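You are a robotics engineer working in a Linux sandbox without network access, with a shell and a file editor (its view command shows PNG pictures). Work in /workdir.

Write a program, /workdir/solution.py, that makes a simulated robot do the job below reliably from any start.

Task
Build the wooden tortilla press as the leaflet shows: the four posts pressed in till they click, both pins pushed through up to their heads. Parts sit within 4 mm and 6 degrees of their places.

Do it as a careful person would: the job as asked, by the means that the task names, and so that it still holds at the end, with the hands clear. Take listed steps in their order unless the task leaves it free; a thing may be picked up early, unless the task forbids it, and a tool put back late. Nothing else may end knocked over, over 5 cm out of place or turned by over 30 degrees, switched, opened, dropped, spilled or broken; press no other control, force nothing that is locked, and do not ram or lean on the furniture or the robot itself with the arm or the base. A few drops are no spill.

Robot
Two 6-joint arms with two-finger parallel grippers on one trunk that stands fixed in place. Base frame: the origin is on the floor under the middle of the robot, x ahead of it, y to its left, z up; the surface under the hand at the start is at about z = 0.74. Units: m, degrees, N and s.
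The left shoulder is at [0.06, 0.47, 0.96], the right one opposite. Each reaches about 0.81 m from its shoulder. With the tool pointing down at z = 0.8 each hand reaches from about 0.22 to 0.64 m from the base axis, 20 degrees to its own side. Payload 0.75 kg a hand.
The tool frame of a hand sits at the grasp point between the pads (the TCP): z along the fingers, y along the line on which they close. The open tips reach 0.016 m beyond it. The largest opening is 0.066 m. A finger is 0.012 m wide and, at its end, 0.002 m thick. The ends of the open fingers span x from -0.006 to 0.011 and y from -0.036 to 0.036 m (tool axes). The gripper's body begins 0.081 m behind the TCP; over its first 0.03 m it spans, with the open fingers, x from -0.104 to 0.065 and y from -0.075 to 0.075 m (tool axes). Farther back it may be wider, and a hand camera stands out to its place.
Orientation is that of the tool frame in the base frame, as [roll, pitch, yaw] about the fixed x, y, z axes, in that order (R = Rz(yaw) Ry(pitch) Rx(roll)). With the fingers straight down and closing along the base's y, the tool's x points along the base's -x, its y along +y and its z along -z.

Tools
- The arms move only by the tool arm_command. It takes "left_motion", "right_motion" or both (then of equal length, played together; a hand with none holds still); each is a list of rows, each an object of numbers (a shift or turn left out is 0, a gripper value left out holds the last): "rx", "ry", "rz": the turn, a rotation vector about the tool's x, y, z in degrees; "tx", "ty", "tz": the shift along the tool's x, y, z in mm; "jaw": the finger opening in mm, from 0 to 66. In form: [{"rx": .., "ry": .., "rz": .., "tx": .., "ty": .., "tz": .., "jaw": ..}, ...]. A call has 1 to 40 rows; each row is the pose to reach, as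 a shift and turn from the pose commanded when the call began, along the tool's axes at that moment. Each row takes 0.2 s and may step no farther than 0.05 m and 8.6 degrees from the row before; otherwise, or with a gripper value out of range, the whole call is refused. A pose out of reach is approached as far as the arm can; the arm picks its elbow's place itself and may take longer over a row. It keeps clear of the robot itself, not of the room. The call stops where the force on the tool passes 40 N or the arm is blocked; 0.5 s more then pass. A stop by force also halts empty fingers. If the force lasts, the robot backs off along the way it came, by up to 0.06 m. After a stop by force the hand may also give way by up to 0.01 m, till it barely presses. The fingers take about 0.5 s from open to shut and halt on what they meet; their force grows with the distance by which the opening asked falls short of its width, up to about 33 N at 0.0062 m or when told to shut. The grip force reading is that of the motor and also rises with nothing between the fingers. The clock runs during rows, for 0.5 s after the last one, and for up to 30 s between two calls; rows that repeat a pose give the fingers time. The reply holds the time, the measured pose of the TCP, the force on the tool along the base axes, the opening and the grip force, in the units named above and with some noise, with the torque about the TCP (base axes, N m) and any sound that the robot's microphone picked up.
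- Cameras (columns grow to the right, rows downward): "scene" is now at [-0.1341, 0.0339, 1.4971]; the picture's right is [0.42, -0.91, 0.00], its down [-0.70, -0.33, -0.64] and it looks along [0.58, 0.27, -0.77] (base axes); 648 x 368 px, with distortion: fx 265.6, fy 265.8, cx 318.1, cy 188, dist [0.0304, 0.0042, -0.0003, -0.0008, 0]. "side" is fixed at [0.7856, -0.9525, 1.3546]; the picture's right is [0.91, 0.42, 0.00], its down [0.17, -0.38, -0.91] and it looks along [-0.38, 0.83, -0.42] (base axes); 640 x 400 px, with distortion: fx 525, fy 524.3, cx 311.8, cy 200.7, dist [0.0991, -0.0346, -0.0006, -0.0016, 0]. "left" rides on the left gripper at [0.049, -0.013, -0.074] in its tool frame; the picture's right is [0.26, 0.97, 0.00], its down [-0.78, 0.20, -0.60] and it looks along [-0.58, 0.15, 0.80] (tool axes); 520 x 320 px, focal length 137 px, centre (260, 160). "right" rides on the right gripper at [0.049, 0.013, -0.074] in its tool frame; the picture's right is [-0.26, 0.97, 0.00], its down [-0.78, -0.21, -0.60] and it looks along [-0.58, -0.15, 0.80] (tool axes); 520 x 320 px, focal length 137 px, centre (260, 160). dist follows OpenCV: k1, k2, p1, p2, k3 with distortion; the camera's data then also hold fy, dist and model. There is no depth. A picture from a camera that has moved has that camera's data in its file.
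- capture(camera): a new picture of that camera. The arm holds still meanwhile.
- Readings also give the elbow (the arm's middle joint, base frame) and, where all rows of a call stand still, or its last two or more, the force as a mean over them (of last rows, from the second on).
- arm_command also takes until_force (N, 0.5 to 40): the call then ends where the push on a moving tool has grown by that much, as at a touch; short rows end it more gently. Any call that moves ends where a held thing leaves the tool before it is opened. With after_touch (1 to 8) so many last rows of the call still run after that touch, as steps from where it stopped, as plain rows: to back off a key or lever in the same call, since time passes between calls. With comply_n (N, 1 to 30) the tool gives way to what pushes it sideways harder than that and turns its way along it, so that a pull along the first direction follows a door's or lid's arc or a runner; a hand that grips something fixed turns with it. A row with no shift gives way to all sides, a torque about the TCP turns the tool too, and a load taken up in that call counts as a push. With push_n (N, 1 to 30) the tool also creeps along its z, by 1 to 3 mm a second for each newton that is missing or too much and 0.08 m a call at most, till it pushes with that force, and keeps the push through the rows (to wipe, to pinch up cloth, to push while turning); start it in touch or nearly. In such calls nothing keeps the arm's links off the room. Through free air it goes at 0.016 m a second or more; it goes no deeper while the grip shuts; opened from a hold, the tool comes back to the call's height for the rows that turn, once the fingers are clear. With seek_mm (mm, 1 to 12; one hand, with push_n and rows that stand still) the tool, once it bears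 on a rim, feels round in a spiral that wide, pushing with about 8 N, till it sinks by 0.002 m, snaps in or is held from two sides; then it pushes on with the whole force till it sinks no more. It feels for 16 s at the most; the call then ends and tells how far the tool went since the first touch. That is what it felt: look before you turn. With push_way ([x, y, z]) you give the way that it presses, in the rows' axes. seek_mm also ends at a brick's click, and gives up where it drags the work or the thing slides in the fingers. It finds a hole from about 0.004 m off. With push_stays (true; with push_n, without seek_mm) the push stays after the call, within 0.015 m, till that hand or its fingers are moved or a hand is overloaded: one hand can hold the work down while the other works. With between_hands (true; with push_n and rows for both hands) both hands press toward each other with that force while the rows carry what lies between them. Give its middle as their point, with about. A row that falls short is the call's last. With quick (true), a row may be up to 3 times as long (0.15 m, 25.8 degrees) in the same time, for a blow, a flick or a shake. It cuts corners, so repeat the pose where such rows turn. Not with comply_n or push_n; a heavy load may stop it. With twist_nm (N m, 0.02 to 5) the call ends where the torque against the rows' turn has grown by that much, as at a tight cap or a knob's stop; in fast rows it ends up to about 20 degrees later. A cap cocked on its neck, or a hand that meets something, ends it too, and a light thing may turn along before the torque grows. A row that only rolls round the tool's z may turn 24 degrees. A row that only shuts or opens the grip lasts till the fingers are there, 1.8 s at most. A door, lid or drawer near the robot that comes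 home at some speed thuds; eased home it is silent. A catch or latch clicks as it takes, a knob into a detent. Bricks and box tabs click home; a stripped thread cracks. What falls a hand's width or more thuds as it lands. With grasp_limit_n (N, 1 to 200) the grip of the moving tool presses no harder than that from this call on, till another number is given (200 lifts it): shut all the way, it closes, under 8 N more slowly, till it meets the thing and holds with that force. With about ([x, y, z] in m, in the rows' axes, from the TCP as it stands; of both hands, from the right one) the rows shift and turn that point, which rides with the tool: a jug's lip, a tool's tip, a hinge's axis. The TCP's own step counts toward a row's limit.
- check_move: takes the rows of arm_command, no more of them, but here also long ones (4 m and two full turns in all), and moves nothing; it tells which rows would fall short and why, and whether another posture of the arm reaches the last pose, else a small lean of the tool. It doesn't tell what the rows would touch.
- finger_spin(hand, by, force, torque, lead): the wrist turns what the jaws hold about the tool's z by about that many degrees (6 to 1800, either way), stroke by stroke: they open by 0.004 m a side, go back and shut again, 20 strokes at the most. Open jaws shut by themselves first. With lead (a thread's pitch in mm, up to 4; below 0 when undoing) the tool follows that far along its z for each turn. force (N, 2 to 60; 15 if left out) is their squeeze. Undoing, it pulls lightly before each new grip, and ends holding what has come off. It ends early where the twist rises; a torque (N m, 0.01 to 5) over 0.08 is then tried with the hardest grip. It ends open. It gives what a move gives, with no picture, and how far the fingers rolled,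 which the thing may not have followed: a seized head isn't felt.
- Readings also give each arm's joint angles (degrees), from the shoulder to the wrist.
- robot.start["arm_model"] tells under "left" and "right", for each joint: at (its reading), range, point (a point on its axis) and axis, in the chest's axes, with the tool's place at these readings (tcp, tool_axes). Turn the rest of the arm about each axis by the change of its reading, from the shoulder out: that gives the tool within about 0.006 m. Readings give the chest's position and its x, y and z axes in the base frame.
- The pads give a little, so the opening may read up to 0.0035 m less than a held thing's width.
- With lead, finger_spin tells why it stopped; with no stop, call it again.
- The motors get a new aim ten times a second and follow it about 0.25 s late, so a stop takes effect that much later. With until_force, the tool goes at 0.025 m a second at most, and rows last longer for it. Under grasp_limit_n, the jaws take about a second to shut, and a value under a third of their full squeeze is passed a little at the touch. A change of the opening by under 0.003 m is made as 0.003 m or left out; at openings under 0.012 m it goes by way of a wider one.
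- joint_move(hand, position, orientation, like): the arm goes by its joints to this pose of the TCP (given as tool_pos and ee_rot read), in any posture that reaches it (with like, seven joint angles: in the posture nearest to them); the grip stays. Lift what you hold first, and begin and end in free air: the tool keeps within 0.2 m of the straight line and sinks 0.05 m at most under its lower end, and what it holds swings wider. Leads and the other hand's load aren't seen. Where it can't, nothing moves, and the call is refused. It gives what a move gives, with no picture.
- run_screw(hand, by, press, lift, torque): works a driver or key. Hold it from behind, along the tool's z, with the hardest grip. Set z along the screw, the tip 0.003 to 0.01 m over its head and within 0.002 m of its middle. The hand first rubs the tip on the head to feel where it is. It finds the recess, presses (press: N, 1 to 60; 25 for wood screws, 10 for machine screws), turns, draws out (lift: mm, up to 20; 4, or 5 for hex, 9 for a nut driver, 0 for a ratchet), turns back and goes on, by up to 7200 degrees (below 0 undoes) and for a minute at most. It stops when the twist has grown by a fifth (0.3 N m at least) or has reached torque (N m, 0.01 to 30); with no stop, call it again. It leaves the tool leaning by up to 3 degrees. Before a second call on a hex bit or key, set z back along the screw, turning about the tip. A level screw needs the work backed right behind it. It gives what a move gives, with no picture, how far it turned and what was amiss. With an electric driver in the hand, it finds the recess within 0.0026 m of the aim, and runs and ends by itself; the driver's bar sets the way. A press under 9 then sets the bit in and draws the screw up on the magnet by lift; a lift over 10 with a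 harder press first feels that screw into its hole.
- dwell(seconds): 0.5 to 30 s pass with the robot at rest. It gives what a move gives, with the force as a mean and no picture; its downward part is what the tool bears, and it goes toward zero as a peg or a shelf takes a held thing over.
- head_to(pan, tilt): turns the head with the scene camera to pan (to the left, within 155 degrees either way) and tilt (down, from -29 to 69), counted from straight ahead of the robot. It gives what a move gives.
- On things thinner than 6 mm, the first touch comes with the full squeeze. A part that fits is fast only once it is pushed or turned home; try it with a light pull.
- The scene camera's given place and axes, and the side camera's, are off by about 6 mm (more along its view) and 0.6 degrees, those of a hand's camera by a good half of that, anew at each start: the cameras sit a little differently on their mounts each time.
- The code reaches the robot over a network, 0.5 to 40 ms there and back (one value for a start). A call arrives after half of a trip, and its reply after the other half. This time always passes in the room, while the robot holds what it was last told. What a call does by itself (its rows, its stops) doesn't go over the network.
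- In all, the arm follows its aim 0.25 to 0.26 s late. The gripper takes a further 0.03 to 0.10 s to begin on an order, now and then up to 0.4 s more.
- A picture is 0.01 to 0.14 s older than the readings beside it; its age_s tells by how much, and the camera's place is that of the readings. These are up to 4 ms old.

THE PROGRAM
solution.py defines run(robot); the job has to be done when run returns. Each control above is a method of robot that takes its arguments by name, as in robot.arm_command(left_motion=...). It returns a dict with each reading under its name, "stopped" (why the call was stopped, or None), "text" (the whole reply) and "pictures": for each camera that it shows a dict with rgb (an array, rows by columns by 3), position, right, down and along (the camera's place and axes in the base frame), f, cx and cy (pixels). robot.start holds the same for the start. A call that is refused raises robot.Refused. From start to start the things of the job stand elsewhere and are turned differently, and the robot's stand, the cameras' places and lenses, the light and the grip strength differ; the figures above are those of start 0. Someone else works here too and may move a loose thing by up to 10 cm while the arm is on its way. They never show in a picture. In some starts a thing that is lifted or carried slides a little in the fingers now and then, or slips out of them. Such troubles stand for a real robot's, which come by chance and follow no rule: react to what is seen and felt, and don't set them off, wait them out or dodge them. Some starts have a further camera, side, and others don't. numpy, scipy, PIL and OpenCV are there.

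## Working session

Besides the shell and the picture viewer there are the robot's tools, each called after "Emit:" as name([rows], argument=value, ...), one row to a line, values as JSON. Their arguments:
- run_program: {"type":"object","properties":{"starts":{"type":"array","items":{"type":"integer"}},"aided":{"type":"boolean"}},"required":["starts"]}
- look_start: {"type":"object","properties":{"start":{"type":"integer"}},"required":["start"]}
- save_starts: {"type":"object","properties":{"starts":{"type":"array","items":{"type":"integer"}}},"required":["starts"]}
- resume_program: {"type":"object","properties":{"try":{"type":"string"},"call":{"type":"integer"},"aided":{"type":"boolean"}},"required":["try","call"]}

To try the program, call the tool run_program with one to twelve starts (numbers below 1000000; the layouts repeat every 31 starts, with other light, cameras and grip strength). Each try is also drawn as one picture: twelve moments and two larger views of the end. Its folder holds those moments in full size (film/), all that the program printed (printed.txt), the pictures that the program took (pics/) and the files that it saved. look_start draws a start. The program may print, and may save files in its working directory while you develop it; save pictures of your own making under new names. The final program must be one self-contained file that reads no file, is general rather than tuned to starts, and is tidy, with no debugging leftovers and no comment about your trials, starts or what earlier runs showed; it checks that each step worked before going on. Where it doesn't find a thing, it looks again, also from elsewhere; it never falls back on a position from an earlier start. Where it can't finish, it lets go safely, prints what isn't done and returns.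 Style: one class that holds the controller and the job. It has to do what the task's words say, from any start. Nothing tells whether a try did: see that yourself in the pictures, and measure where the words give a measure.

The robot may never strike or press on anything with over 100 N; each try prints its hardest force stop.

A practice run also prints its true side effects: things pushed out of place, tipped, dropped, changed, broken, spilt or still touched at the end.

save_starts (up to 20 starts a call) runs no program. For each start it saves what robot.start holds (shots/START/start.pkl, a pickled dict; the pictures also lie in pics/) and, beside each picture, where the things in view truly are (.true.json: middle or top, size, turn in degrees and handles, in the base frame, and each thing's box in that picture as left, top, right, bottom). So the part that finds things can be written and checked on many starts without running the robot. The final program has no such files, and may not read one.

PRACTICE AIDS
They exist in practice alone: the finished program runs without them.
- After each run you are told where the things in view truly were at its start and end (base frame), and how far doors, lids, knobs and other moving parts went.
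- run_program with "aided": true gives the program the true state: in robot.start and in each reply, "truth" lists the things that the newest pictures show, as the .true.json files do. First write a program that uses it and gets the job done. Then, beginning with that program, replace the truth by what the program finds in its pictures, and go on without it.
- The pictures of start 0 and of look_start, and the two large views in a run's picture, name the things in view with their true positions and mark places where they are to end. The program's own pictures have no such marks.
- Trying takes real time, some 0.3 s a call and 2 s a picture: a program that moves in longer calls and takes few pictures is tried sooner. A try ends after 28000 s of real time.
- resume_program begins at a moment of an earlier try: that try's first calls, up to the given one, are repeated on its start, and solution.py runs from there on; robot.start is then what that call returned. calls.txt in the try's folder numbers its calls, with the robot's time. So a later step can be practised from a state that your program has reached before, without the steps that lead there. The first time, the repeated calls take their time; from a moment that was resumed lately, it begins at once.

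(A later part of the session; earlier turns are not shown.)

```bash
cd /workdir && cat src/e_find.py src/f_move.py
```

```text
    # ------------------------------------------------------------ finding

    def level(self, thing):
        """A function that gives the height of what the thing would lie on at some places."""
        holders = [each for each in self.known() if each is not thing and each.kind in thing.shape.holders]

        def height(places):
            result = np.full(len(places), TABLE)
            for holder in holders:
                own, half = placed(self.pose(holder), holder.shape.blocks)[0]
                above = (np.abs((places[:, :2] - own[:2, 3]) @ own[:2, :2]) < half[:2]).all(1)
                result[above] = np.maximum(result[above], own[2, 3] + half[2] + 0.01 * (holder.kind == "rest"))
            return result

        return height

    def laid(self, thing, pose):
        """The pose nearest to this one in which the thing lies on what is under it."""
        shape = thing.shape
        lies, middle = shape.lies, apply(pose, shape.model.middle[None])
        if thing.kind == "pin":
            rest = self.first("rest")
            lies = lies[:1] if distances(middle, placed(self.pose(rest), rest.shape.blocks))[0] < 0.02 else lies[1:]
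        lies = (lies[:, None] @ shape.symmetries).reshape(-1, 4, 4)
        lie = lies[(lies[:, 2, :3] @ pose[2, :3]).argmax()]
        turned = pose @ inverse(lie)
        yaw = np.degrees(np.arctan2(turned[1, 0] - turned[0, 1], turned[0, 0] + turned[1, 1]))
        return shift(np.r_[middle[0, :2], self.level(thing)(middle)]) @ turn(Z, yaw) @ lie

    def judge(self, view, maps, thing, pose, leaning=False):
        """Fits the thing to the picture from this pose on, and rates the outcome by its colours and its edges."""
        shape = thing.shape
        self.put(thing, None, pose, np.zeros((6, 6)))
        doubt = self.freedom(thing, 3, 5, (3, 9) if leaning else shape.wobble)
        doubt[:3, :3] += np.diag((0.05 * np.ptp(shape.model.corners, axis=0) * (np.abs(pose[2, :3]) < 0.1)) ** 2)
        result = fit(view.picture, view.camera, self.scene(thing), 0,
                     doubt + self.doubt(thing, view.picture["camera"]) / 4 + spread(1.2, 0.3), 6)
        if not result:
            return Record(score=0)
        pose = pose @ from_twist(result.twist)
        gap = distances(apply(pose, shape.skin), self.furniture(*self.family(thing))).min()
        colour = 0 if gap < -0.012 or (leaning and gap > 0.003) else max(exact_score(view, shape.model, maps, pose), 0)
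        return Record(pose=pose if leaning else self.laid(thing, pose), doubt=doubt, fit=result, share=result.share,
                      score=colour * (result.share + 0.05) ** 1.5)

    def detect(self, picture, thing, near=None):
        """Seeks the thing anew in a picture, near a point or anywhere. Gives how well it was met, 0 if not at all."""
        shape, before, close = thing.shape, self.pose(thing), among(picture["camera"].parent, self.arms.values())
        view = read_view(picture, self.pose(picture["camera"]), self.scene(None, *self.family(thing)), self.table)
        maps = evidence(view, shape.model)

        def allowed(places, margin):
            inside = within(self.table, places, margin + 0.03)
            return inside if near is None else inside & (norm(places[:, :2] - near[:2], axis=1) < 0.14 + margin)

        def best_of(poses, *more):
            options = [self.judge(view, maps, thing, pose) for pose in poses] + list(more)
            return max(options, key=lambda option: option.score, default=Record(score=0))

        best = best_of(suggest(view, shape, maps, self.level(thing), allowed, 8)
                       + [self.laid(thing, before)] * thing.found)
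        if best.score:
            middle, core = shift(apply(best.pose, np.array([shape.model.middle, shape.model.solids[0].corners.mean(0)])))
            best = best_of([pivot @ turn(Z, angle) @ inverse(pivot) @ best.pose for pivot, angle in
                            ((middle, 180), (core, 0), (core, 90), (core, 180), (core, 270))], best)
            if close and shape.holders and best.share < 0.75:
                leaning = self.judge(view, maps, thing, best.pose, leaning=True)
                best = leaning if leaning.score and leaning.share > best.share + 0.12 else best
        if best.score < (100 if close else 15) or best.share < (GOOD_SHARE if close else 0.35):
            self.put(thing, None, before, self.freedom(thing))
            return 0
        self.put(thing, None, best.pose, best.doubt)
        thing.found, thing.missed = True, 0
        if close or best.share > SURE_SHARE:
            self.loosen(thing, self.freedom(thing, 40, 20, (0, 0)))
            self.take_in(picture, thing, best.fit)
        return best.share

    def vagueness(self, arm, tool, thing):
        """How vague a picture from this pose of the tool would leave the place of the thing's lead."""
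        camera = self.cameras[arm.side]
        edges = outline(self.lenses[arm.side], tool @ camera.pose, self.scene(thing, arm), 0)
        doubt = np.linalg.inv(edges.jacobian.T @ edges.jacobian + np.linalg.inv(self.freedom(thing)))
        lever = adjoint(shift(-thing.shape.lead))[:3]
        return np.log(np.trace(lever @ doubt @ lever.T) + (0.4 * MM) ** 2)

    def inspect(self, arm, point, distance, thing=None, roll=None, gap=0.018):
        """Brings the hand's camera to where it sees the point well, and the thing if one is given, and takes a
        picture. Gives None where the arm can't get there."""
        tilt, lean, spin = np.array(np.meshgrid((0, 20, 35, 50, 65), np.arange(0, 360, 30), np.arange(0, 360, 20),
                                                indexing="ij")).reshape(3, -1)
        tools = (shift(point) @ turn(Z, lean) @ turn(Y, tilt) @ turn(Z, spin - lean) @ turn(X, 180)
                 @ shift(0, 0, -distance))
        cost, bends = self.reach(arm, tools[:, None])
        joints = np.nan_to_num(postures(arm.side, tools)[np.arange(len(tools)), bends])
        cost += ((tilt - 15) / 40) ** 2 + np.abs(joints - arm.joints).max(1) / 150
        if roll is not None:
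            cost += ((joints[:, 5] - roll) / 40) ** 2
        if thing:
            cost += 6 * hidden(apply(inverse(tools) @ self.pose(thing), thing.shape.skin)).mean(1)
        for earlier in self.viewpoints:
            cost += 2 * (norm(tools[:, :3] - earlier[:3], axis=(1, 2)) < 0.7)
        index = cost.reshape(-1, 18).argmin(1) + 18 * np.arange(len(cost) // 18)
        options = []
        for i in index[np.argsort(cost[index])][:np.isfinite(cost[index]).sum()]:
            goal = joints[i] - arm.basis @ arm.errors
            if len(options) < (20 if thing else 1) and self.path_room(arm, [goal, goal], WIDEST)[0].min() > gap:
                options.append((cost[i] + (self.vagueness(arm, tools[i], thing) if thing else 0), i))
        if not options:
            return None
        i = min(options)[1]
        self.travel(arm, tools[i], bends[i], None if arm.held else WIDEST)
        return self.photograph(arm.side)

    def close_up(self, point, distance, thing=None):
        """A picture of the point by the hand that is nearer to it, or else by the other."""
        for arm in sorted(self.arms.values(), key=lambda arm: norm(point - SHOULDERS[arm.side]) + 0.2 * bool(arm.held)):
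            if norm(point[:2] - self.pose(self.other(arm))[:2, 3]) < 0.35:
                self.stand_by(self.other(arm))
            for farther in (0, 0.08):
                picture = self.inspect(arm, point, distance + farther, thing)
                if picture:
                    return picture
        return None

    def overview(self):
        for arm in self.arms.values():
            self.park(arm)
        return self.photograph("scene")

    def confirm(self, thing):
        """Finds the thing anew in a close picture of where it seems to be."""
        for _ in range(3):
            near = self.middle(thing)
            picture = self.close_up(near, 0.05 + thing.shape.model.radius, thing)
            if not picture:
                break
            self.study(picture)
            share = self.detect(picture, thing, near)
            if not share:
                break
            if share > SURE_SHARE - 0.05 * len(self.viewpoints) and norm(self.middle(thing) - near) < 0.04:
                thing.sure = True
                break
            self.viewpoints.append(self.pose(picture["camera"].parent))
        self.viewpoints.clear()
        return thing.sure

    def search_pictures(self, thing):
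        """Pictures in which a missing part may show: of where it is likely, from the head, then of all the table."""
        likely = [self.middle(each) for each in self.known() if each is thing or (thing.kind, each.kind) == ("pin", "rest")]
        yield from (self.close_up(np.r_[point[:2], TABLE], 0.16) for point in likely[::-1])
        yield self.overview()
        spots = np.array([(x, y, TABLE) for x in np.linspace(self.table[0, 0] + 0.08, 0.7, 4)
                          for y in np.linspace(*self.table[:, 1] + (0.12, -0.15), 6)])
        start = likely[-1] if likely else np.zeros(3)
        yield from (self.close_up(spot, 0.17) for spot in spots[np.argsort(norm(spots - start, axis=1))])

    def locate(self, part):
        """Makes sure where a part is, looking ever farther afield."""
        part.sure = False
        if part.found and self.confirm(part):
            return
        for picture in filter(None, self.search_pictures(part)):
            self.study(picture)
            if self.detect(picture, part) and self.confirm(part):
                return
        part.found = False
        raise Setback(f"the {part.kind} is nowhere to be seen")

    def take_stock(self):
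        """Finds from the head all that is missing or has moved. Only large things are seen well enough from there."""
        picture = self.overview()
        self.study(picture)
        self.table = find_table(picture, self.pose(picture["camera"]))
        for thing in self.things:
            if thing.parent is None and (not thing.sure or thing.missed > 1) and thing.kind != "pin":
                thing.sure = self.detect(picture, thing) > SURE_SHARE and thing.kind in LARGE

    def survey(self):
        """Makes sure of every loose part that is in doubt."""
        for thing in self.things:
            if thing.kind not in FIXTURES and thing.parent is None and (not thing.sure or thing.missed > 1):
                self.locate(thing)

    def calibrate(self, arm):
        """Learns the arm's errors from how the large things look from several postures."""
        marks = sorted((thing for thing in self.things if thing.sure and thing.kind in LARGE and thing.kind != "leaflet"),
                       key=lambda thing: norm(self.middle(thing) - SHOULDERS[arm.side]))[:3]
        for thing, roll in zip(marks * 3, (0, 60, -60)):
            picture = self.inspect(arm, self.middle(thing), 0.18, roll=roll, gap=0.035)
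            if picture:
                self.study(picture)
        self.park(arm)
        arm.calibrated = True

    # ------------------------------------------------------------ moving

    def joints_for(self, arm, tool, bend=None):
        """The joint readings at which the tool is truly at the pose, with the wrist bent as now unless told."""
        joints = postures(arm.side, shift(-arm.errors[STAND]) @ tool)
        joints = joints[int(arm.joints[4] + arm.errors[4] < 0) if bend is None else bend]
        if np.isnan(joints).any():
            raise Setback("a pose is out of reach")
        joints = joints - self.error_basis(arm, joints) @ arm.errors
        if (joints < JOINT_RANGE[0]).any() or (joints > JOINT_RANGE[1]).any():
            raise Setback("a pose is beyond a joint's range")
        return joints

    def command(self, arm, aims, jaw=None):
        """One call with a row for each of the commanded joint angles."""
        steps = inverse(chain(arm.side, arm.aim)[-1]) @ chain(arm.side, np.array(aims))[-1]
        rows = [dict(zip(("tx", "ty", "tz", "rx", "ry", "rz"), map(float, [*twist[:3] / MM, *np.degrees(twist[3:])])))
                for twist in map(to_twist, steps)]
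        if jaw is not None:
            rows[0]["jaw"] = float(np.clip(jaw / MM, 0, 66))
        self.order(arm, aims[-1], self.robot.arm_command, **{arm.side + "_motion": rows})

    def order(self, arm, aim, control, **arguments):
        """Gives the robot an order that takes the arm's aim somewhere, and sees that it went well."""
        try:
            reply = self.note(control(**arguments))
        except self.robot.Refused as refusal:
            raise Setback(str(refusal)) from refusal
        arm.aim, part = aim, arm.held
        if reply["stopped"]:
            arm.aim, arm.way, arm.stopped = arm.joints + arm.lag, np.zeros(6), True
        if part and part.sure and arm.opening < arm.width - 5 * MM or part and arm.opening < 2.5 * MM:
            part.sure = False
            if arm.opening < 2.5 * MM:
                self.attach(part, None)
                arm.held = part.step = None
                part.pose[2, 3] -= max(self.middle(part)[2] - TABLE - 0.02, 0)
            raise Setback(f"the {part.kind} has slipped")
        if reply["stopped"]:
            raise Setback(reply["stopped"])

    def play(self, arm, aims, pace=1.0, jaw=None):
        """Moves the aim along a path of joint angles, starting and ending gently."""
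        aims = np.vstack([arm.aim, aims])
        aims = np.vstack([np.linspace(a, b, int(np.abs(b - a).max() / 2) + 2)[:-1] for a, b in zip(aims, aims[1:])]
                         + [aims[-1]])
        tools = chain(arm.side, aims)[-1]
        turns = Rotation.from_matrix((inverse(tools[:-1]) @ tools[1:])[:, :3, :3]).magnitude()
        effort = np.max([norm(np.diff(tools[:, :3, 3], axis=0), axis=1) / 0.04, np.degrees(turns) / 7.5,
                         np.abs(np.diff(aims, axis=0)).max(1) / 9], 0)
        effort = np.r_[0, np.cumsum(effort + 1e-9)] / pace
        count = int(np.ceil(effort[-1])) + (effort[-1] > 0.5)
        marks = np.cumsum(np.r_[0.5, np.ones(max(count - 2, 0)), 0.5][:count])
        rows = np.array([np.interp(marks / marks[-1] * effort[-1], effort, each) for each in aims.T]).T
        rows[:, 2] = np.maximum(rows[:, 2], ELBOW_SET + 4)
        rows = np.clip(rows, JOINT_RANGE[0] + 0.2, JOINT_RANGE[1] - 0.2)
        for first in range(0, count, 22):
            self.command(arm, rows[first:first + 22], jaw)

    def bearing(self, arm, joints, push):
        """By how much the aim has to lead the soft joints to bear the load in the hand and to push with it."""
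        frames = chain(arm.side, joints)
        if not arm.held:
            return joint_torques(frames, apply(frames[-1], TIP[None])[0], push) / STIFFNESS
        shape = arm.held.shape
        centre, lead = apply(frames[-1] @ arm.held.pose, np.array([shape.centre, shape.lead]))
        return (joint_torques(frames, centre, 9.81 * shape.mass * Z) + joint_torques(frames, lead, push)) / STIFFNESS

    def follow(self, arm, path, pace=1.0, jaw=None, push=None):
        """Moves along a path of joint readings, in free air or in touch and pushing with a force. The aim leads each
        joint by its sag and its friction; in free air both are learnt from how far the joint fell short."""
        aims, before, force = [], arm.joints, np.zeros(3) if push is None else push
        for joints in path:
            moves = np.abs(joints - before) > 0.04
            way = np.where(moves, np.sign(joints - before), arm.way)
            if np.abs(joints - before).max() < 8 and (way != arm.way).any() and not force.any():
                aims.append(before + arm.lag + arm.play * way + self.bearing(arm, before, force))
            pushing = self.bearing(arm, joints, force) - self.bearing(arm, joints, 0 * force)
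            arm.way = np.where(np.abs(pushing) > 0.4 * arm.play, np.sign(pushing), way)
            aims.append(joints + arm.lag + arm.play * arm.way + self.bearing(arm, joints, force))
            before = np.where(moves, joints, before)
        far = np.abs(path[-1] - arm.joints).max() > 15
        self.play(arm, aims, pace, jaw)
        if push is None:
            short = np.clip(telling(arm.side, arm.joints) @ (path[-1] - arm.joints), -1.5, 1.5)
            arm.lag = arm.lag + (0.6 if far else 0.35) * short
            arm.play = np.clip(arm.play + (0.04 if far else 0.12) * short * arm.way, 0.05, 1.0)

    def line(self, arm, tool):
        """The joint readings along the straight line from where the tool is to the pose."""
        start = self.pose(arm)
        twist = to_twist(inverse(start) @ tool)
        count = int(max(norm(twist[:3]) / 0.015, np.degrees(norm(twist[3:])) / 4)) + 1
        path = np.array([self.joints_for(arm, start @ from_twist(twist * (i + 1) / count)) for i in range(count)])
        if np.abs(np.diff(np.vstack([arm.joints, path]), axis=0)).max() > 40:
            raise Setback("a joint would have to swing round")
        return path

    def glide(self, arm, tool, pace=0.5, **options):
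        self.follow(arm, self.line(arm, tool), pace, **options)

    def settle(self, arm, tool, tolerance=1.0 * MM, point=TIP, tries=4, way=np.zeros(3)):
        """Brings the tool to the pose till the given point of it is within the tolerance, or thrice that along a way."""
        for _ in range(tries):
            miss = apply(self.pose(arm) - tool, point[None])[0]
            askew = norm(to_twist(inverse(tool) @ self.pose(arm))[3:])
            if norm(miss - way * (miss @ way) * 2 / 3) < tolerance and askew < tolerance / 0.07:
                return
            self.glide(arm, tool)

    def relax(self, arm):
        """Takes all push out of the arm where it stands."""
        arm.way = np.zeros(6)
        self.follow(arm, [arm.joints], 0.5, push=np.zeros(3))

    def set_jaw(self, arm, opening):
        self.command(arm, [arm.aim], opening)

    def swing(self, arm, joints):
        """Goes by the joints, which also makes the commanded pose known exactly."""
        tool, sense = chain(arm.side, joints)[-1], -1 if arm.side == "left" else 1
        arm.way, arm.stopped = np.zeros(6), False
        self.order(arm, joints, self.robot.joint_move, hand=arm.side, position=tool[:3, 3].tolist(),
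                   orientation=Rotation.from_matrix(tool[:3, :3]).as_euler("xyz", degrees=True).tolist(),
                   like=np.insert(joints * [sense, 1, 1, sense, 1, sense], 2, 0).tolist())

    def obstacles(self, arm, *without):
        """The boxes that this arm has to keep clear of."""
        other = self.other(arm)
        frames = self.arm_frames(other)
        blocks = self.furniture(arm.held, *without) + placed(frames[-1], gripper_blocks(other.opening))
        return blocks + placed(frames[3], LIMB_BLOCKS) + placed(frames[1] @ turn(Y, ELBOW_SET), LIMB_BLOCKS)

    def furniture(self, *without):
        """The boxes of all that stands about, and of the room beyond the table's left edge."""
        wall = (shift(0.5, self.table[1, 1] + 0.5, 1), np.array([1, 0.5, 1]))
        return [wall] + PLATFORM_BLOCKS + [block for thing in self.known() if not among(thing, without)
                                           for block in placed(self.pose(thing), thing.shape.blocks)]

    def path_room(self, arm, path, opening):
        """The clearance of the hand and its load at close steps along a path of joint readings."""
        steps = np.vstack([np.linspace(a, b, int(np.abs(b - a).max() / 1.5) + 2) for a, b in zip(path, path[1:])])
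        frames = chain(arm.side, steps + arm.basis @ arm.errors)
        own = gripper_skin(opening)
        if arm.held:
            own = np.vstack([own, apply(arm.held.pose, arm.held.shape.skin)])
        points = np.hstack([apply(frames[-1], own), apply(frames[3], skin(LIMB_BLOCKS, 0.08))]) + arm.errors[STAND]
        room = np.minimum(distances(points, self.obstacles(arm), 0.04), points[..., 2] - TABLE).min(1)
        return room, apply(frames[-1], own)

    def raised(self, arm, joints, height):
        """The same posture with the hand higher, and nearer the shoulder if it has to be."""
        tool = chain(arm.side, joints)[-1]
        inward = unit((SHOULDERS[arm.side] - tool[:3, 3]) * [1, 1, 0])
        for back in (0, 0.03, 0.08):
            result = postures(arm.side, shift(height * Z + back * inward) @ tool)[int(joints[4] < 0)]
            if np.abs(result - joints).max() < 50 and (result > JOINT_RANGE[0]).all() and (result < JOINT_RANGE[1]).all():
                return result
        return joints - [0, height / 0.008, 0, 0, 0, 0]

    def travel(self, arm, tool, bend, jaw=None):
        self.travel_to(arm, self.joints_for(arm, tool, bend), jaw)

    def travel_to(self, arm, goal, jaw=None):
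        """Goes to a posture on the lowest path that is clear."""
        opening = arm.opening if jaw is None else max(jaw, arm.opening)
        ends = self.path_room(arm, [arm.joints, goal], opening)[0][[0, -1]]
        best, best_room = None, -np.inf
        for height, tuck in ((0, 0), (0.03, 0), (0.06, 0), (0.1, 0), (0.15, 0), (0.06, 1), (0.12, 1), (0.22, 0)):
            path = [arm.joints, self.raised(arm, arm.joints, height), self.raised(arm, goal, height), goal]
            if tuck:
                path[2:2] = [np.r_[each[0], 0, 75, each[3:]] for each in path[1:3]]
            room, points = self.path_room(arm, path, opening)
            run = np.r_[0, np.cumsum(norm(np.diff(points, axis=0), axis=2).max(1))]
            needed = np.minimum(0.022, np.minimum(ends[0] + 0.15 * run, ends[1] + 0.15 * (run[-1] - run)) - 0.003)
            if (room - needed).min() > best_room:
                best, best_room = path, (room - needed).min()
            if best_room >= 0:
                break
        if best_room < -0.012:
            raise Setback("no clear path")
        self.follow(arm, best[1:], 0.6 if arm.held and arm.held.shape.mass > 0.2 else 1.0, jaw)

    def park(self, arm):
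        """Takes the hand aside, out of the other's way and out of the head's view."""
        if np.abs(arm.joints - PARKED).max() > 5:
            self.travel_to(arm, PARKED)
```

```bash
cd /workdir && cat src/g_plan.py src/h_hands.py
```

```text
    # ------------------------------------------------------------ planning

    def reach(self, arm, tools):
        """For runs of tool poses, the last axis but two: the strain of the worst pose and the wrist's bend."""
        joints = postures(arm.side, shift(-arm.errors[STAND]) @ tools) - arm.basis @ arm.errors
        cost = strain(joints).max(-2)
        cost[~(np.ptp(joints, axis=-3).max(-1) < 70)] = np.inf
        return cost.min(-1), cost.argmin(-1)

    @staticmethod
    def room(tools, openings, blocks, table=True):
        """The least clearance of the gripper over runs of tool poses, each run with its own opening."""
        if not len(tools):
            return np.zeros(0)
        points = apply(tools, gripper_skin(openings)[:, None])
        gaps = distances(points, blocks, 0.02)
        if table:
            gaps = np.minimum(gaps, 4 * (points[..., 2] - TABLE))
        return (gaps - SKIN_MARGIN).min((1, 2))

    def rate(self, arm, tools, cost, widths, blocks, checked, margins, most=400):
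        """Adds to the cost of runs of tool poses what reach and clearance cost, and picks the jaws' margins."""
        strains, bends = self.reach(arm, tools)
        cost = cost + strains
        index = np.argsort(cost)[:min(np.isfinite(cost).sum(), 4 * most)]
        heights = apply(tools[index], gripper_skin(widths[index])[:, None, ::5])[..., 2].min((1, 2))
        index = index[heights > TABLE][:most]
        total, openings = np.full(len(cost), np.inf), widths.copy()
        for margin in margins:
            wide = np.minimum(widths[index] + 2 * margin, WIDEST)
            gap = self.room(tools[index, checked], wide, blocks)
            trial = cost[index] + np.where(gap > 1.2 * MM, 5 * np.clip(1 - gap / margins[0], 0, 1) ** 2, np.inf)
            better = trial < total[index]
            total[index[better]], openings[index[better]] = trial[better], wide[better]
            index = index[gap < margin - 1.5 * MM]
        return Record(cost=total, bend=bends, opening=openings)

    @staticmethod
    def reluctance(part):
        """What each grip costs for being like those that have been tried on the part."""
        grips = part.shape.grips
        return sum(1.5 * np.exp(-norm((grips - grip)[:, :3] * [1.5, 1.5, 1.5, 60], axis=(1, 2)) ** 2) for grip in part.tried)

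    def best_hold(self, part, runs, costs, blocks, checked, most=400):
        """The best arm and grip, given a run of tool poses for each grip and its other costs for each arm."""
        shape, holds = part.shape, []
        for side, arm in self.arms.items():
            ways = self.rate(arm, runs, costs[side], shape.widths, blocks, checked, (8 * MM, 5 * MM, 3 * MM), most)
            i = ways.cost.argmin()
            holds.append(Record(cost=ways.cost[i], arm=arm, grip=shape.grips[i], width=shape.widths[i],
                                bend=ways.bend[i], opening=ways.opening[i]))
        return min(holds, key=lambda hold: hold.cost)

    def plan_pick(self, part, onward, pose=None, most=400):
        """The best hold for taking the part from where it lies, given what each grip costs further on."""
        pose = self.pose(part) if pose is None else pose
        tools = pose @ part.shape.grips
        runs = np.stack([tools @ shift(0, 0, -0.05), tools @ shift(0, 0, -0.02), tools, shift(0, 0, 0.04) @ tools], 1)
        tilt = angle_between(tools[:, :3, 2], -Z)
        cost = np.where(tilt < 72, (tilt / 50) ** 2 + self.reluctance(part), np.inf)
        return self.best_hold(part, runs, {side: onward[side] + cost for side in self.arms},
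                              self.furniture(part) + placed(pose, part.shape.blocks), slice(0, 3), most)

    def host(self, step):
        return self.first(step.host)

    def place_ways(self, arm, step, part, grips, widths):
        """What each grip costs for bringing the part to its place."""
        host = self.pose(self.host(step))
        goal, back = host @ step.entered, host[:3, :3] @ -step.way
        tools = goal @ grips
        runs = np.stack([shift(back * step.hover) @ tools, shift(back * step.hover / 2) @ tools, tools,
                         tools @ shift(0, 0, -0.04)], 1)
        tilt = angle_between(tools[:, :3, 2], -Z)
        lead = apply(inverse(grips), part.shape.lead[None])[:, 0]
        cost = np.where(tilt < 65, (tilt / step.tilt) ** 2 + step.sight * hidden(lead) + 8 * norm(lead, axis=1), np.inf)
        blocks = self.furniture(part) + placed(goal, part.shape.blocks)
        ways = self.rate(arm, runs, cost, widths, blocks, slice(2, 4), (5 * MM,))
        index = np.flatnonzero(np.isfinite(ways.cost))
        ways.cost[index[self.room(runs[index, :2], widths[index], self.furniture(part)) < 2 * MM]] = np.inf
        return ways

    def present_ways(self, arm, step, part):
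        """What it costs to place the part as it is held, in each of its like poses."""
        likes = part.shape.symmetries
        return self.place_ways(arm, step, part, likes @ inverse(part.pose), np.full(len(likes), arm.width))

    def place_costs(self, arm, step, part):
        """For each of the shape's grips, the least cost of placing the part in any of its like poses."""
        shape = part.shape
        cost = self.place_ways(arm, step, part, shape.grips, shape.widths).cost.reshape(len(shape.symmetries), -1)
        return np.tile(cost.min(0), len(cost)) + shape.weakness

    def onward(self, step, part):
        """For each arm, what it costs to go on from each grip to the part's place, with two handovers at most."""
        shape, table = part.shape, handover_table(part.shape)
        cost = {side: self.place_costs(arm, step, part) for side, arm in self.arms.items()}
        for _ in range(2):
            handed = {side: np.tile((table + cost[self.other(arm).side]).min(1), len(shape.symmetries))
                      for side, arm in self.arms.items()}
            cost = {side: np.minimum(cost[side], handed[side] + shape.weakness + 0.5) for side in cost}
        return cost

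    def meeting(self, part, giver, given, taken):
        """The best pose in the air for handing the part over between two grips."""
        taker = self.other(giver)
        wrists = [apply(grip, -HAND * Z[None])[0] - part.shape.centre for grip in (given, taken)]
        across = unit(wrists[0] - wrists[1]) * (1 if giver.side == "left" else -1)
        up = wrists[0] + wrists[1] + 1e-3 * given[:3, 0]
        level = inverse(frame(across, unit(up - across * (up @ across)), part.shape.centre))
        x, y, z, yaw, pitch, roll = np.array(np.meshgrid(
            (0.36, 0.43), (-0.08, 0.0, 0.08), (0.85, 0.89, 0.95), (-45, -20, 0, 20, 45), (-75, -50, -25, 0, 25, 50),
            (-20, 0, 20))).reshape(6, -1)
        poses = shift(np.c_[x, y, z]) @ turn(Z, yaw) @ turn(Y, pitch) @ turn(X, roll) @ level
        runs = [(poses @ grip)[:, None] @ shift(np.outer([0, -0.06], Z)) for grip in (given, taken)]
        (cost, bends), (more, more_bends) = self.reach(giver, runs[0]), self.reach(taker, runs[1])
        cost = cost + more + 12 * (z - 0.85) + (yaw / 60) ** 2 + (roll / 40) ** 2
        index = np.argsort(cost)[:min(np.isfinite(cost).sum(), 150)]
        blocks = self.furniture(part)
        points = np.hstack([apply(run[index, k], gripper_skin(0.05)[::2]) for run in runs for k in (0, 1)]
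                           + [apply(poses[index], part.shape.skin)])
        index = index[np.minimum(distances(points, blocks), points[..., 2] - TABLE - 0.02).min(1, initial=1) > 0.02]
        if len(index):
            return Record(pose=poses[index[0]], cost=cost[index[0]], bends=(bends[index[0]], more_bends[index[0]]))
        return None

    def plan_handover(self, arm, part, onward):
        """The best grip for the other hand and where the hands meet for it."""
        shape, grip = part.shape, inverse(part.pose)
        handover_table(shape)
        cost = handovers(shape, grip, arm.width) + onward[self.other(arm).side]
        best = Record(cost=np.inf)
        for i in np.argsort(cost)[:12]:
            meeting = self.meeting(part, arm, grip, shape.grips[i]) if cost[i] < best.cost else None
            if meeting and cost[i] + meeting.cost / 2 < best.cost:
                best = Record(cost=cost[i] + meeting.cost / 2, grip=shape.grips[i], width=shape.widths[i],
                              meeting=meeting)
        return best

    # ------------------------------------------------------------ taking and handing over

    def grip_pose(self, part, hold, back=0.0):
        return self.pose(part) @ hold.grip @ shift(0, 0, -back)

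    def watch(self, arm, *things):
        """Looks with the hand's camera; the things have to show there, or else they are in doubt."""
        self.look(arm.side, *things)
        self.doubt_about([thing for thing in things if not thing.seen])

    def check(self, arm, *things):
        """Like watch, for things that may be hidden."""
        self.look(arm.side, *things)
        self.doubt_about([thing for thing in things if thing.absent])

    @staticmethod
    def doubt_about(things):
        for thing in things:
            thing.sure = thing.done
        if things:
            raise Setback(" and ".join(thing.kind for thing in things) + " not where expected")

    def close_on(self, arm, part, hold):
        """Shuts the fingers on the part, which then lies square and midway between them."""
        self.set_jaw(arm, 0)
        if not -5 * MM < arm.opening - hold.width < 2.5 * MM:
            part.sure = is_held(part)
            raise Setback(f"the grip on the {part.kind} is {arm.opening / MM:.0f} mm wide")
        miss = to_twist(inverse(hold.grip) @ self.relative(arm, part)[0]) * [1, 0, 1, 0, 1, 0]
        arm.held, arm.width, arm.mishaps = part, hold.width, 0
        self.put(part, arm, inverse(hold.grip @ from_twist(miss)), np.zeros((6, 6)))
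        self.loosen(part, self.freedom(part, 1.5, 2.5))

    def let_go(self, arm, parent):
        """Leaves the held part where it is and draws the hand back."""
        part, arm.held = arm.held, None
        self.attach(part, parent)
        self.loosen(part, spread(1, 2))
        self.relax(arm)
        self.set_jaw(arm, arm.width + 0.01)
        self.glide(arm, self.pose(arm) @ shift(0, 0, -0.04), 0.3)

    def take(self, part, hold):
        arm = hold.arm
        self.stand_by(self.other(arm))
        part.tried.append(hold.grip)
        self.travel(arm, self.grip_pose(part, hold, 0.05), hold.bend, hold.opening)
        self.watch(arm, part)
        self.settle(arm, self.grip_pose(part, hold, 0.025), 3 * MM)
        self.watch(arm, part)
        run = np.array([[self.grip_pose(part, hold, back) for back in (0, 0.02)]])
        gap = self.room(run, np.array([hold.opening]), self.furniture())[0]
        if gap < 0.3 * MM:
            raise Setback(f"no room to grip the {part.kind}")
        self.settle(arm, self.grip_pose(part, hold, 0.02), np.clip(gap / 3, 0.8 * MM, 1.5 * MM))
        self.glide(arm, self.grip_pose(part, hold, 0.003), 0.25)
        self.settle(arm, self.grip_pose(part, hold), 1.5 * MM, tries=2)
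        self.close_on(arm, part, hold)

    def pick(self, part, hold):
        self.take(part, hold)
        self.glide(hold.arm, shift(0, 0, 0.04) @ self.pose(hold.arm), 0.3)
        self.check(hold.arm, part)

    def hand_over(self, giver, part, hold):
        taker, meeting = self.other(giver), hold.meeting
        self.stand_by(taker)
        self.travel(giver, meeting.pose @ inverse(part.pose), meeting.bends[0])
        self.check(giver, part)
        self.travel(taker, self.grip_pose(part, hold, 0.06), meeting.bends[1], hold.width + 0.016)
        self.check(taker, part)
        self.settle(taker, self.grip_pose(part, hold, 0.03), 2 * MM)
        self.look(taker.side, part)
        self.glide(taker, self.grip_pose(part, hold, 0.003), 0.25)
        self.settle(taker, self.grip_pose(part, hold), 1.2 * MM, tries=3)
        self.close_on(taker, part, hold)
        giver.held = None
        self.set_jaw(giver, giver.width + 0.016)
        self.glide(giver, self.pose(giver) @ shift(0, 0, -0.06), 0.4)
        self.look(giver.side, part)
        self.look(taker.side, part)

    def set_down(self, arm):
        """Lays the held part on a free spot of the table, flat if the grip lets it."""
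        part, shape = arm.held, arm.held.shape
        turns = np.vstack([shape.lies[:2, None] @ shape.symmetries]).reshape(-1, 4, 4) @ inverse(part.pose)
        turns = np.vstack([turns[np.argsort(turns[:, 2, 2])[:1]], turn(X, 180)[None]])
        turns[:, :3, 3] -= apply(turns @ part.pose, shape.model.middle[None])[:, 0]
        own = np.vstack([apply(part.pose, shape.model.corners), gripper_skin(arm.width + 0.01)])
        turns[:, 2, 3] += TABLE + (1.5 if part.sure else 6) * MM - apply(turns, own)[..., 2].min(1)
        x, y, yaw, way = np.array(np.meshgrid(np.arange(0.3, 0.61, 0.04), np.arange(-0.3, 0.61, 0.04),
                                              np.arange(0, 360, 45), (0, 1))).reshape(4, -1)
        tools = shift(np.c_[x, y, 0 * x]) @ turn(Z, yaw) @ turns[way.astype(int)]
        gaps = distances(apply(tools @ part.pose, shape.skin[::3]), self.furniture(part), 0.05).min(1)
        cost = 2 * way + angle_between(tools[:, :3, 2], -Z) / 30 + 80 * (0.05 - gaps) + 4 * np.abs(y - 0.2)
        inside = within(self.table, np.c_[x, y], -0.02 - shape.model.radius)
        runs = np.stack([shift(0, 0, 0.05) @ tools, tools, tools @ shift(0, 0, -0.04)], 1)
        ways = self.rate(arm, runs, np.where((gaps > 0.006) & inside, cost, np.inf), np.full(len(runs), arm.width),
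                         self.furniture(part), slice(0, 3), (5 * MM,))
        i = ways.cost.argmin()
        if not np.isfinite(ways.cost[i]):
            raise Setback(f"no room to lay the {part.kind} down")
        self.stand_by(self.other(arm))
        self.travel(arm, runs[i, 0], ways.bend[i])
        self.glide(arm, tools[i], 0.2)
        part.sure = False
        self.let_go(arm, None)

    def pick_up(self, step):
        """Picks the handiest part for the step, or first drags it to where it is handled better."""
        parts = [thing for thing in self.things if thing.kind == step.kind and thing.parent is None]
        onward = self.onward(step, parts[0])
        hold, part = min(((self.plan_pick(part, onward), part) for part in parts), key=lambda each: each[0].cost)
        route = None
        for each in parts if step.kind != "plate" else ():
            route = self.plan_drag(each, onward, route.cost if route else min(hold.cost, 30) - each.drags) or route
        if route:
            self.drag(route)
        elif np.isfinite(hold.cost):
            self.pick(part, hold)
        else:
            part.sure = False
            raise Setback(f"no way to handle the {part.kind}")

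    def fetch(self, step):
        """Gets a part for the step into a hand that can place it. Gives that arm."""
        for _ in range(8):
            arm = next((arm for arm in self.arms.values() if arm.held), None)
            if not arm:
                self.survey()
                self.pick_up(step)
                continue
            part = arm.held
            if part.kind != step.kind:
                self.set_down(arm)
                continue
            direct = self.present_ways(arm, step, part).cost.min()
            hold = self.plan_handover(arm, part, self.onward(step, part)) if direct > 5 else Record(cost=np.inf)
            if hold.cost + 1.5 < direct:
                self.hand_over(arm, part, hold)
            elif np.isfinite(direct):
                self.stand_by(self.other(arm))
                return arm
            else:
                self.set_down(arm)
        raise Setback(f"the {step.name} is hard to get hold of")

    def stand_by(self, arm):
        """Takes an idle hand to its own side."""
        if self.pose(arm)[1, 3] * np.sign(SHOULDERS[arm.side][1]) < 0.4:
            self.travel_to(arm, STANDING_BY)
```

```bash
cd /workdir && cat src/i_fit.py src/j_job.py
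```

```text
    # ------------------------------------------------------------ fitting

    def target(self, job, back, aside=np.zeros(3)):
        """The tool's pose at which the held part is so far back from its place, and so far aside."""
        step = job.step
        return (self.pose(self.host(step)) @ shift(aside - step.way * back) @ step.place @ job.like
                @ inverse(job.part.pose))

    def offset(self, step, part):
        """Where the part's lead is from its place, in the host's axes."""
        lead = part.shape.lead[None]
        return (apply(self.relative(part, self.host(step))[0], lead) - apply(step.place, lead))[0]

    def likeness(self, step, part):
        """Which of its like poses in its place the part is nearest to, and by how many degrees it is off."""
        likes = part.shape.symmetries
        misses = inverse(step.place @ likes) @ self.relative(part, self.host(step))[0]
        angles = np.degrees(Rotation.from_matrix(misses[:, :3, :3]).magnitude())
        return likes[angles.argmin()], angles.min()

    def remaining(self, job):
        return -self.offset(job.step, job.part) @ job.step.way

    def heading(self, job):
        return self.pose(self.host(job.step))[:3, :3] @ job.step.way

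    def align(self, job, back, tolerance, aside=np.zeros(3)):
        lead = apply(job.part.pose, job.part.shape.lead[None])[0]
        self.settle(job.arm, self.target(job, back, aside), tolerance, lead, 5, self.heading(job))

    def advance(self, job, back, force=0.0, aside=np.zeros(3), straight=True):
        """Moves the held part on its way in touch, with a push on top."""
        path = self.line(job.arm, self.target(job, back, aside))
        self.follow(job.arm, path if straight else path[-1:], 0.2 if straight else 0.4, push=force * self.heading(job))
        if job.step.kind == "pin":
            self.loosen(self.base, self.freedom(self.base, 1.5, 0.7, (0.01, 0.01)))

    def glance(self, job):
        for arm in job.watchers:
            self.look(arm.side, self.host(job.step), job.part)

    def seat(self, job):
        """Takes in that the part is in its hole, both at its lead and at the rim."""
        step, part, back = job.step, job.part, self.remaining(job)
        pose = shift(-back * step.way) @ step.place @ job.like
        axis = step.way @ pose[:3, :3]
        levers = np.vstack([np.cross(np.eye(3), axis) @ adjoint(shift(axis * depth - part.shape.lead))[:3]
                            for depth in (0, step.short + step.rim - back)])
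        self.loosen(part, self.freedom(part, 0.5, 0.5))
        self.measure(part, self.host(step), pose, levers.T @ levers / (0.8 * MM) ** 2, np.zeros(6), np.zeros((6, 6)))

    def observe(self, job):
        for arm in job.watchers:
            self.check(arm, self.host(job.step), job.part)

    def new_job(self, arm, step, like):
        return Record(arm=arm, step=step, part=arm.held, like=like, watchers=[arm], clicks=self.clicks)

    def approach(self, arm, step):
        """Carries the part before its place. The plate hides the base, so it first stops beside it. A pin lies edge-on
        to its own hand's camera, so the other hand comes to watch."""
        part, other = arm.held, self.other(arm)
        ways = self.present_ways(arm, step, part)
        job, bend = self.new_job(arm, step, part.shape.symmetries[ways.cost.argmin()]), ways.bend[ways.cost.argmin()]
        if step.kind == "plate":
            stops = np.array([self.target(job, step.hover, Y * side) for side in (-0.11, 0.11)])
            costs = self.reach(arm, stops[:, None])[0] + 10 * norm(stops[:, :3, 3] - self.middle(part), axis=1)
            if np.isfinite(costs.min()):
                self.travel(arm, stops[costs.argmin()], bend)
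                self.observe(job)
        self.travel(arm, self.target(job, step.short + step.hover), bend)
        self.observe(job)
        if step.kind == "plate":
            self.align(job, 0.06, 2 * MM)
        if step.kind == "pin":
            picture = self.inspect(other, self.middle(part), 0.11, part, gap=0.035)
            if picture:
                job.watchers.append(other)
                self.study(picture, (self.base, part))
        return job

    def enter(self, job):
        """Feeds the part's lead past the rim. Where it lands on the rim it is drawn back, and tried a little aside."""
        step = job.step
        rim, across = step.short + step.rim, step.probe * np.cross(step.way, X)
        for aside in [0 * across] * 2 + [turn(step.way, angle)[:3, :3] @ across for angle in (0, 180, 60, 240, 120, 300)]:
            self.align(job, rim + 8 * MM, 2.5 * MM, aside)
            self.observe(job)
            self.align(job, rim + 4 * MM, 1.1 * MM, aside)
            self.advance(job, rim - 6 * MM, 0, aside)
            if rim - 6 * MM < self.remaining(job) < rim - 1.7 * MM:
                self.advance(job, rim - 9 * MM, 1, aside)
            if self.remaining(job) < rim - 3.5 * MM:
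                self.glance(job)
                if self.remaining(job) < rim - 3 * MM:
                    return
            self.advance(job, rim + 8 * MM, 0, aside)
        raise Setback(f"the {step.name} does not go in")

    def press(self, job, forces):
        """Pushes the part down, harder and harder, till a post clicks or another part is home."""
        clicks = job.step.kind.endswith("post")
        for n, force in enumerate(forces):
            if self.clicks > job.clicks or (not clicks and self.remaining(job) < 1 * MM):
                return
            if force > 10 and self.remaining(job) > 5 * MM:
                self.look(job.arm.side, self.host(job.step), job.part)
                if self.remaining(job) > job.step.rim - 3 * MM:
                    raise Setback(f"the {job.step.name} stands on the rim")
            self.advance(job, 0, force, straight=n == 0)

    def lower(self, job):
        """Sets down a part that lies loose in its place, without any push."""
        for _ in range(3):
            self.align(job, 3 * MM, 0.9 * MM)
            self.observe(job)
            if norm(self.offset(job.step, job.part)[:2]) < 1 * MM:
                break
        self.advance(job, -1.5 * MM)

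    def slide(self, job, back):
        """Pushes a pin on in short strokes, wiggling it where it catches; the base would slide away before it."""
        wiggles = [np.zeros(3), np.zeros(3), Z, -Z, X, -X, 2 * Z, -2 * Z]
        while (left := self.remaining(job) - back) > 1.3 * MM and len(wiggles) > 6 * (left < 4 * MM):
            self.seat(job)
            self.advance(job, back + max(left - 12 * MM, -1.5 * MM), 1.5 * (len(wiggles) < 8), wiggles[0] * 1.5 * MM)
            self.glance(job)
            if self.remaining(job) - back > max(left - 3 * MM, left / 2):
                del wiggles[0]
        if self.remaining(job) > UNDER_LUG:
            for thing in self.things:
                thing.done &= thing.kind != job.step.joins

    def regrip(self, step, part):
        """Takes a part that is in its host but not home, by a grip that can go all the way."""
        shape, like = part.shape, self.likeness(step, part)[0]
        tools, ends = self.pose(part) @ shape.grips, self.pose(self.host(step)) @ step.place @ like @ shape.grips
        runs = np.stack([tools @ shift(0, 0, -0.05), tools, ends, ends @ shift(0, 0, -0.04)], 1)
        cost = shape.weakness + (angle_between(tools[:, :3, 2], -Z) / step.tilt) ** 2 + self.reluctance(part)
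        hold = self.best_hold(part, runs, {side: np.where(shape.widths > 0.01, cost, np.inf) for side in self.arms},
                              self.furniture(), slice(0, 4))
        if not np.isfinite(hold.cost):
            raise Setback(f"no hand gets at the {step.name}")
        self.take(part, hold)
        return self.new_job(hold.arm, step, like)

    def appraise(self, step, part):
        """Looks at a released part: it is done, or has to be gripped again, or counts as loose again."""
        part.seen, point = False, apply(self.pose(part), (part.shape.lead + part.shape.centre)[None] / 2)[0]
        for _ in range(3):
            picture = self.close_up(self.middle(part) if step.kind == "pin" else point, 0.11, part)
            if picture:
                self.loosen(self.base, self.freedom(self.base, 0.5, 0.3, (0.01, 0.01)))
                self.study(picture, (self.host(step), part))
            if part.seen or not picture:
                break
            self.viewpoints.append(self.pose(picture["camera"].parent))
        self.viewpoints.clear()
        offset, askew = self.offset(step, part), self.likeness(step, part)[1]
        aside = norm(np.cross(offset, step.way))
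        if not part.seen or aside > 0.015 or askew > 15:
            self.attach(part, None)
            part.step, part.sure = None, False
            raise Setback(f"the {step.name} has not stayed in its place")
        if step.kind == "pin":
            part.done = -offset @ step.way < 1.8 * MM
        elif not step.kind.endswith("post"):
            part.done = aside < step.tolerance and -offset @ step.way < 2.5 * MM and askew < 3.5
        part.sure = True

    def carry_out(self, step):
        """Brings the step's part into its host, or from there home."""
        part = next((thing for thing in self.things if thing.step is step), None)
        for arm in self.arms.values():
            if part and arm.held:
                self.set_down(arm)
        if part and not part.sure:
            self.appraise(step, part)
            return
        job = self.job = self.regrip(step, part) if part else self.approach(self.fetch(step), step)
        if not part:
            self.enter(job)
            if step.slot:
                self.seat(job)
        if step.kind == "pin":
            self.slide(job, 0 if part else step.short)
        elif step.slot:
            self.press(job, (3, 6, 12) if step.kind == "block" else (3, 9, 14, 19, 24, 29, 33))
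        else:
            self.lower(job)
        self.release(job)
        if not job.part.done:
            self.appraise(step, job.part)

    def release(self, job):
        """Leaves the part in its host. A post that has clicked is in its very place; a pin droops in its hole."""
        step, part, back = job.step, job.part, self.remaining(job)
        self.job, part.step, part.sure = None, step, False
        self.let_go(job.arm, self.host(step))
        if step.kind.endswith("post") and self.clicks > job.clicks:
            self.put(part, self.base, step.place, spread(0.2, 0.2))
            part.done = part.sure = True
            self.look(job.arm.side, self.base, part)
        elif step.kind == "pin":
            droop = 0.11 / max(step.short + step.rim - back, 0.02)
            pivot = shift(0, back + POST_HALF * MM, 0)
            self.put(part, self.base, step.place @ shift(0, POST_HALF * MM, 0) @ turn(X, droop) @ inverse(pivot),
                     adjoint(pivot) @ spread((0.4, 1.5, 0.4), (droop / 3, 0.1, droop / 3)) @ adjoint(pivot).T)

    # ------------------------------------------------------------ the job

    def wake(self):
        for side, arm in self.arms.items():
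            self.calibrate_mount(dict(self.robot.start["pictures"][side], camera=self.cameras[side]), arm)
            self.swing(arm, PARKED)
        self.note(self.robot.head_to(pan=14, tilt=50))
        self.take_stock()

    def withdraw(self, arm):
        """Takes a hand out of whatever it is in: an empty one backwards, a full one upwards."""
        self.relax(arm)
        if not arm.held:
            self.set_jaw(arm, arm.opening + 0.012)
        if self.path_room(arm, [arm.joints, arm.joints], arm.opening)[0][0] < 0.03:
            try:
                self.glide(arm, shift(0, 0, 0.05) @ self.pose(arm) if arm.held else self.pose(arm) @ shift(0, 0, -0.05), 0.3)
            except Setback:
                self.follow(arm, [self.raised(arm, arm.joints, 0.05)], 0.3)
        if arm.stopped:
            self.swing(arm, arm.joints + arm.lag)

    def recover(self):
        """After a setback: frees both hands and lays down a part that sits badly in the fingers."""
        job, self.job = self.job, None
        for arm in self.arms.values():
            if arm.held and arm.stopped:
                self.set_jaw(arm, 0)
        if job and job.arm.held:
            if job.part.step or self.clicks > job.clicks or self.remaining(job) < job.step.short + job.step.rim - 5 * MM:
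                self.release(job)
            else:
                self.advance(job, job.step.short + job.step.hover)
        for arm in sorted(self.arms.values(), key=lambda arm: bool(arm.held)):
            self.withdraw(arm)
        for arm in self.arms.values():
            if arm.held:
                arm.mishaps += 1
                if arm.mishaps > 1 or not arm.held.sure:
                    self.set_down(arm)
        if any(not thing.sure or thing.missed > 2 for thing in self.things if thing.kind in FIXTURES):
            self.take_stock()
        if not self.base.sure:
            self.locate(self.base)

    def left_to_do(self):
        return [step for step in STEPS if not any(thing.step is step and thing.done for thing in self.things)]

    def attempt(self, step, troubled):
        """One go at a step. Gives the setback, if there is one."""
        try:
            if any(arm.aim is None for arm in self.arms.values()):
                self.wake()
            if troubled:
                self.recover()
            for arm in self.arms.values():
                if not arm.calibrated:
                    self.calibrate(arm)
            self.carry_out(step)
        except Setback as setback:
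            return setback
        return None

    def finish(self):
        """Leaves nothing in the hands and takes them clear."""
        for arm in self.arms.values():
            for _ in range(3):
                try:
                    self.withdraw(arm)
                    if arm.held:
                        self.set_down(arm)
                    self.park(arm)
                    break
                except Setback:
                    continue

    def build(self):
        goes, setback = dict.fromkeys((step.name for step in STEPS), 0), None
        while (steps := self.left_to_do()) and goes[steps[0].name] < PATIENCE:
            goes[steps[0].name] += 1
            setback = self.attempt(steps[0], setback)
        self.finish()
        if steps:
            print("Not done:", ", ".join(step.name for step in steps) + ".", f"Last setback: {setback}." * bool(setback))
        else:
            print("The tortilla press is built.")


def run(robot):
    PressBuilder(robot).build()
```

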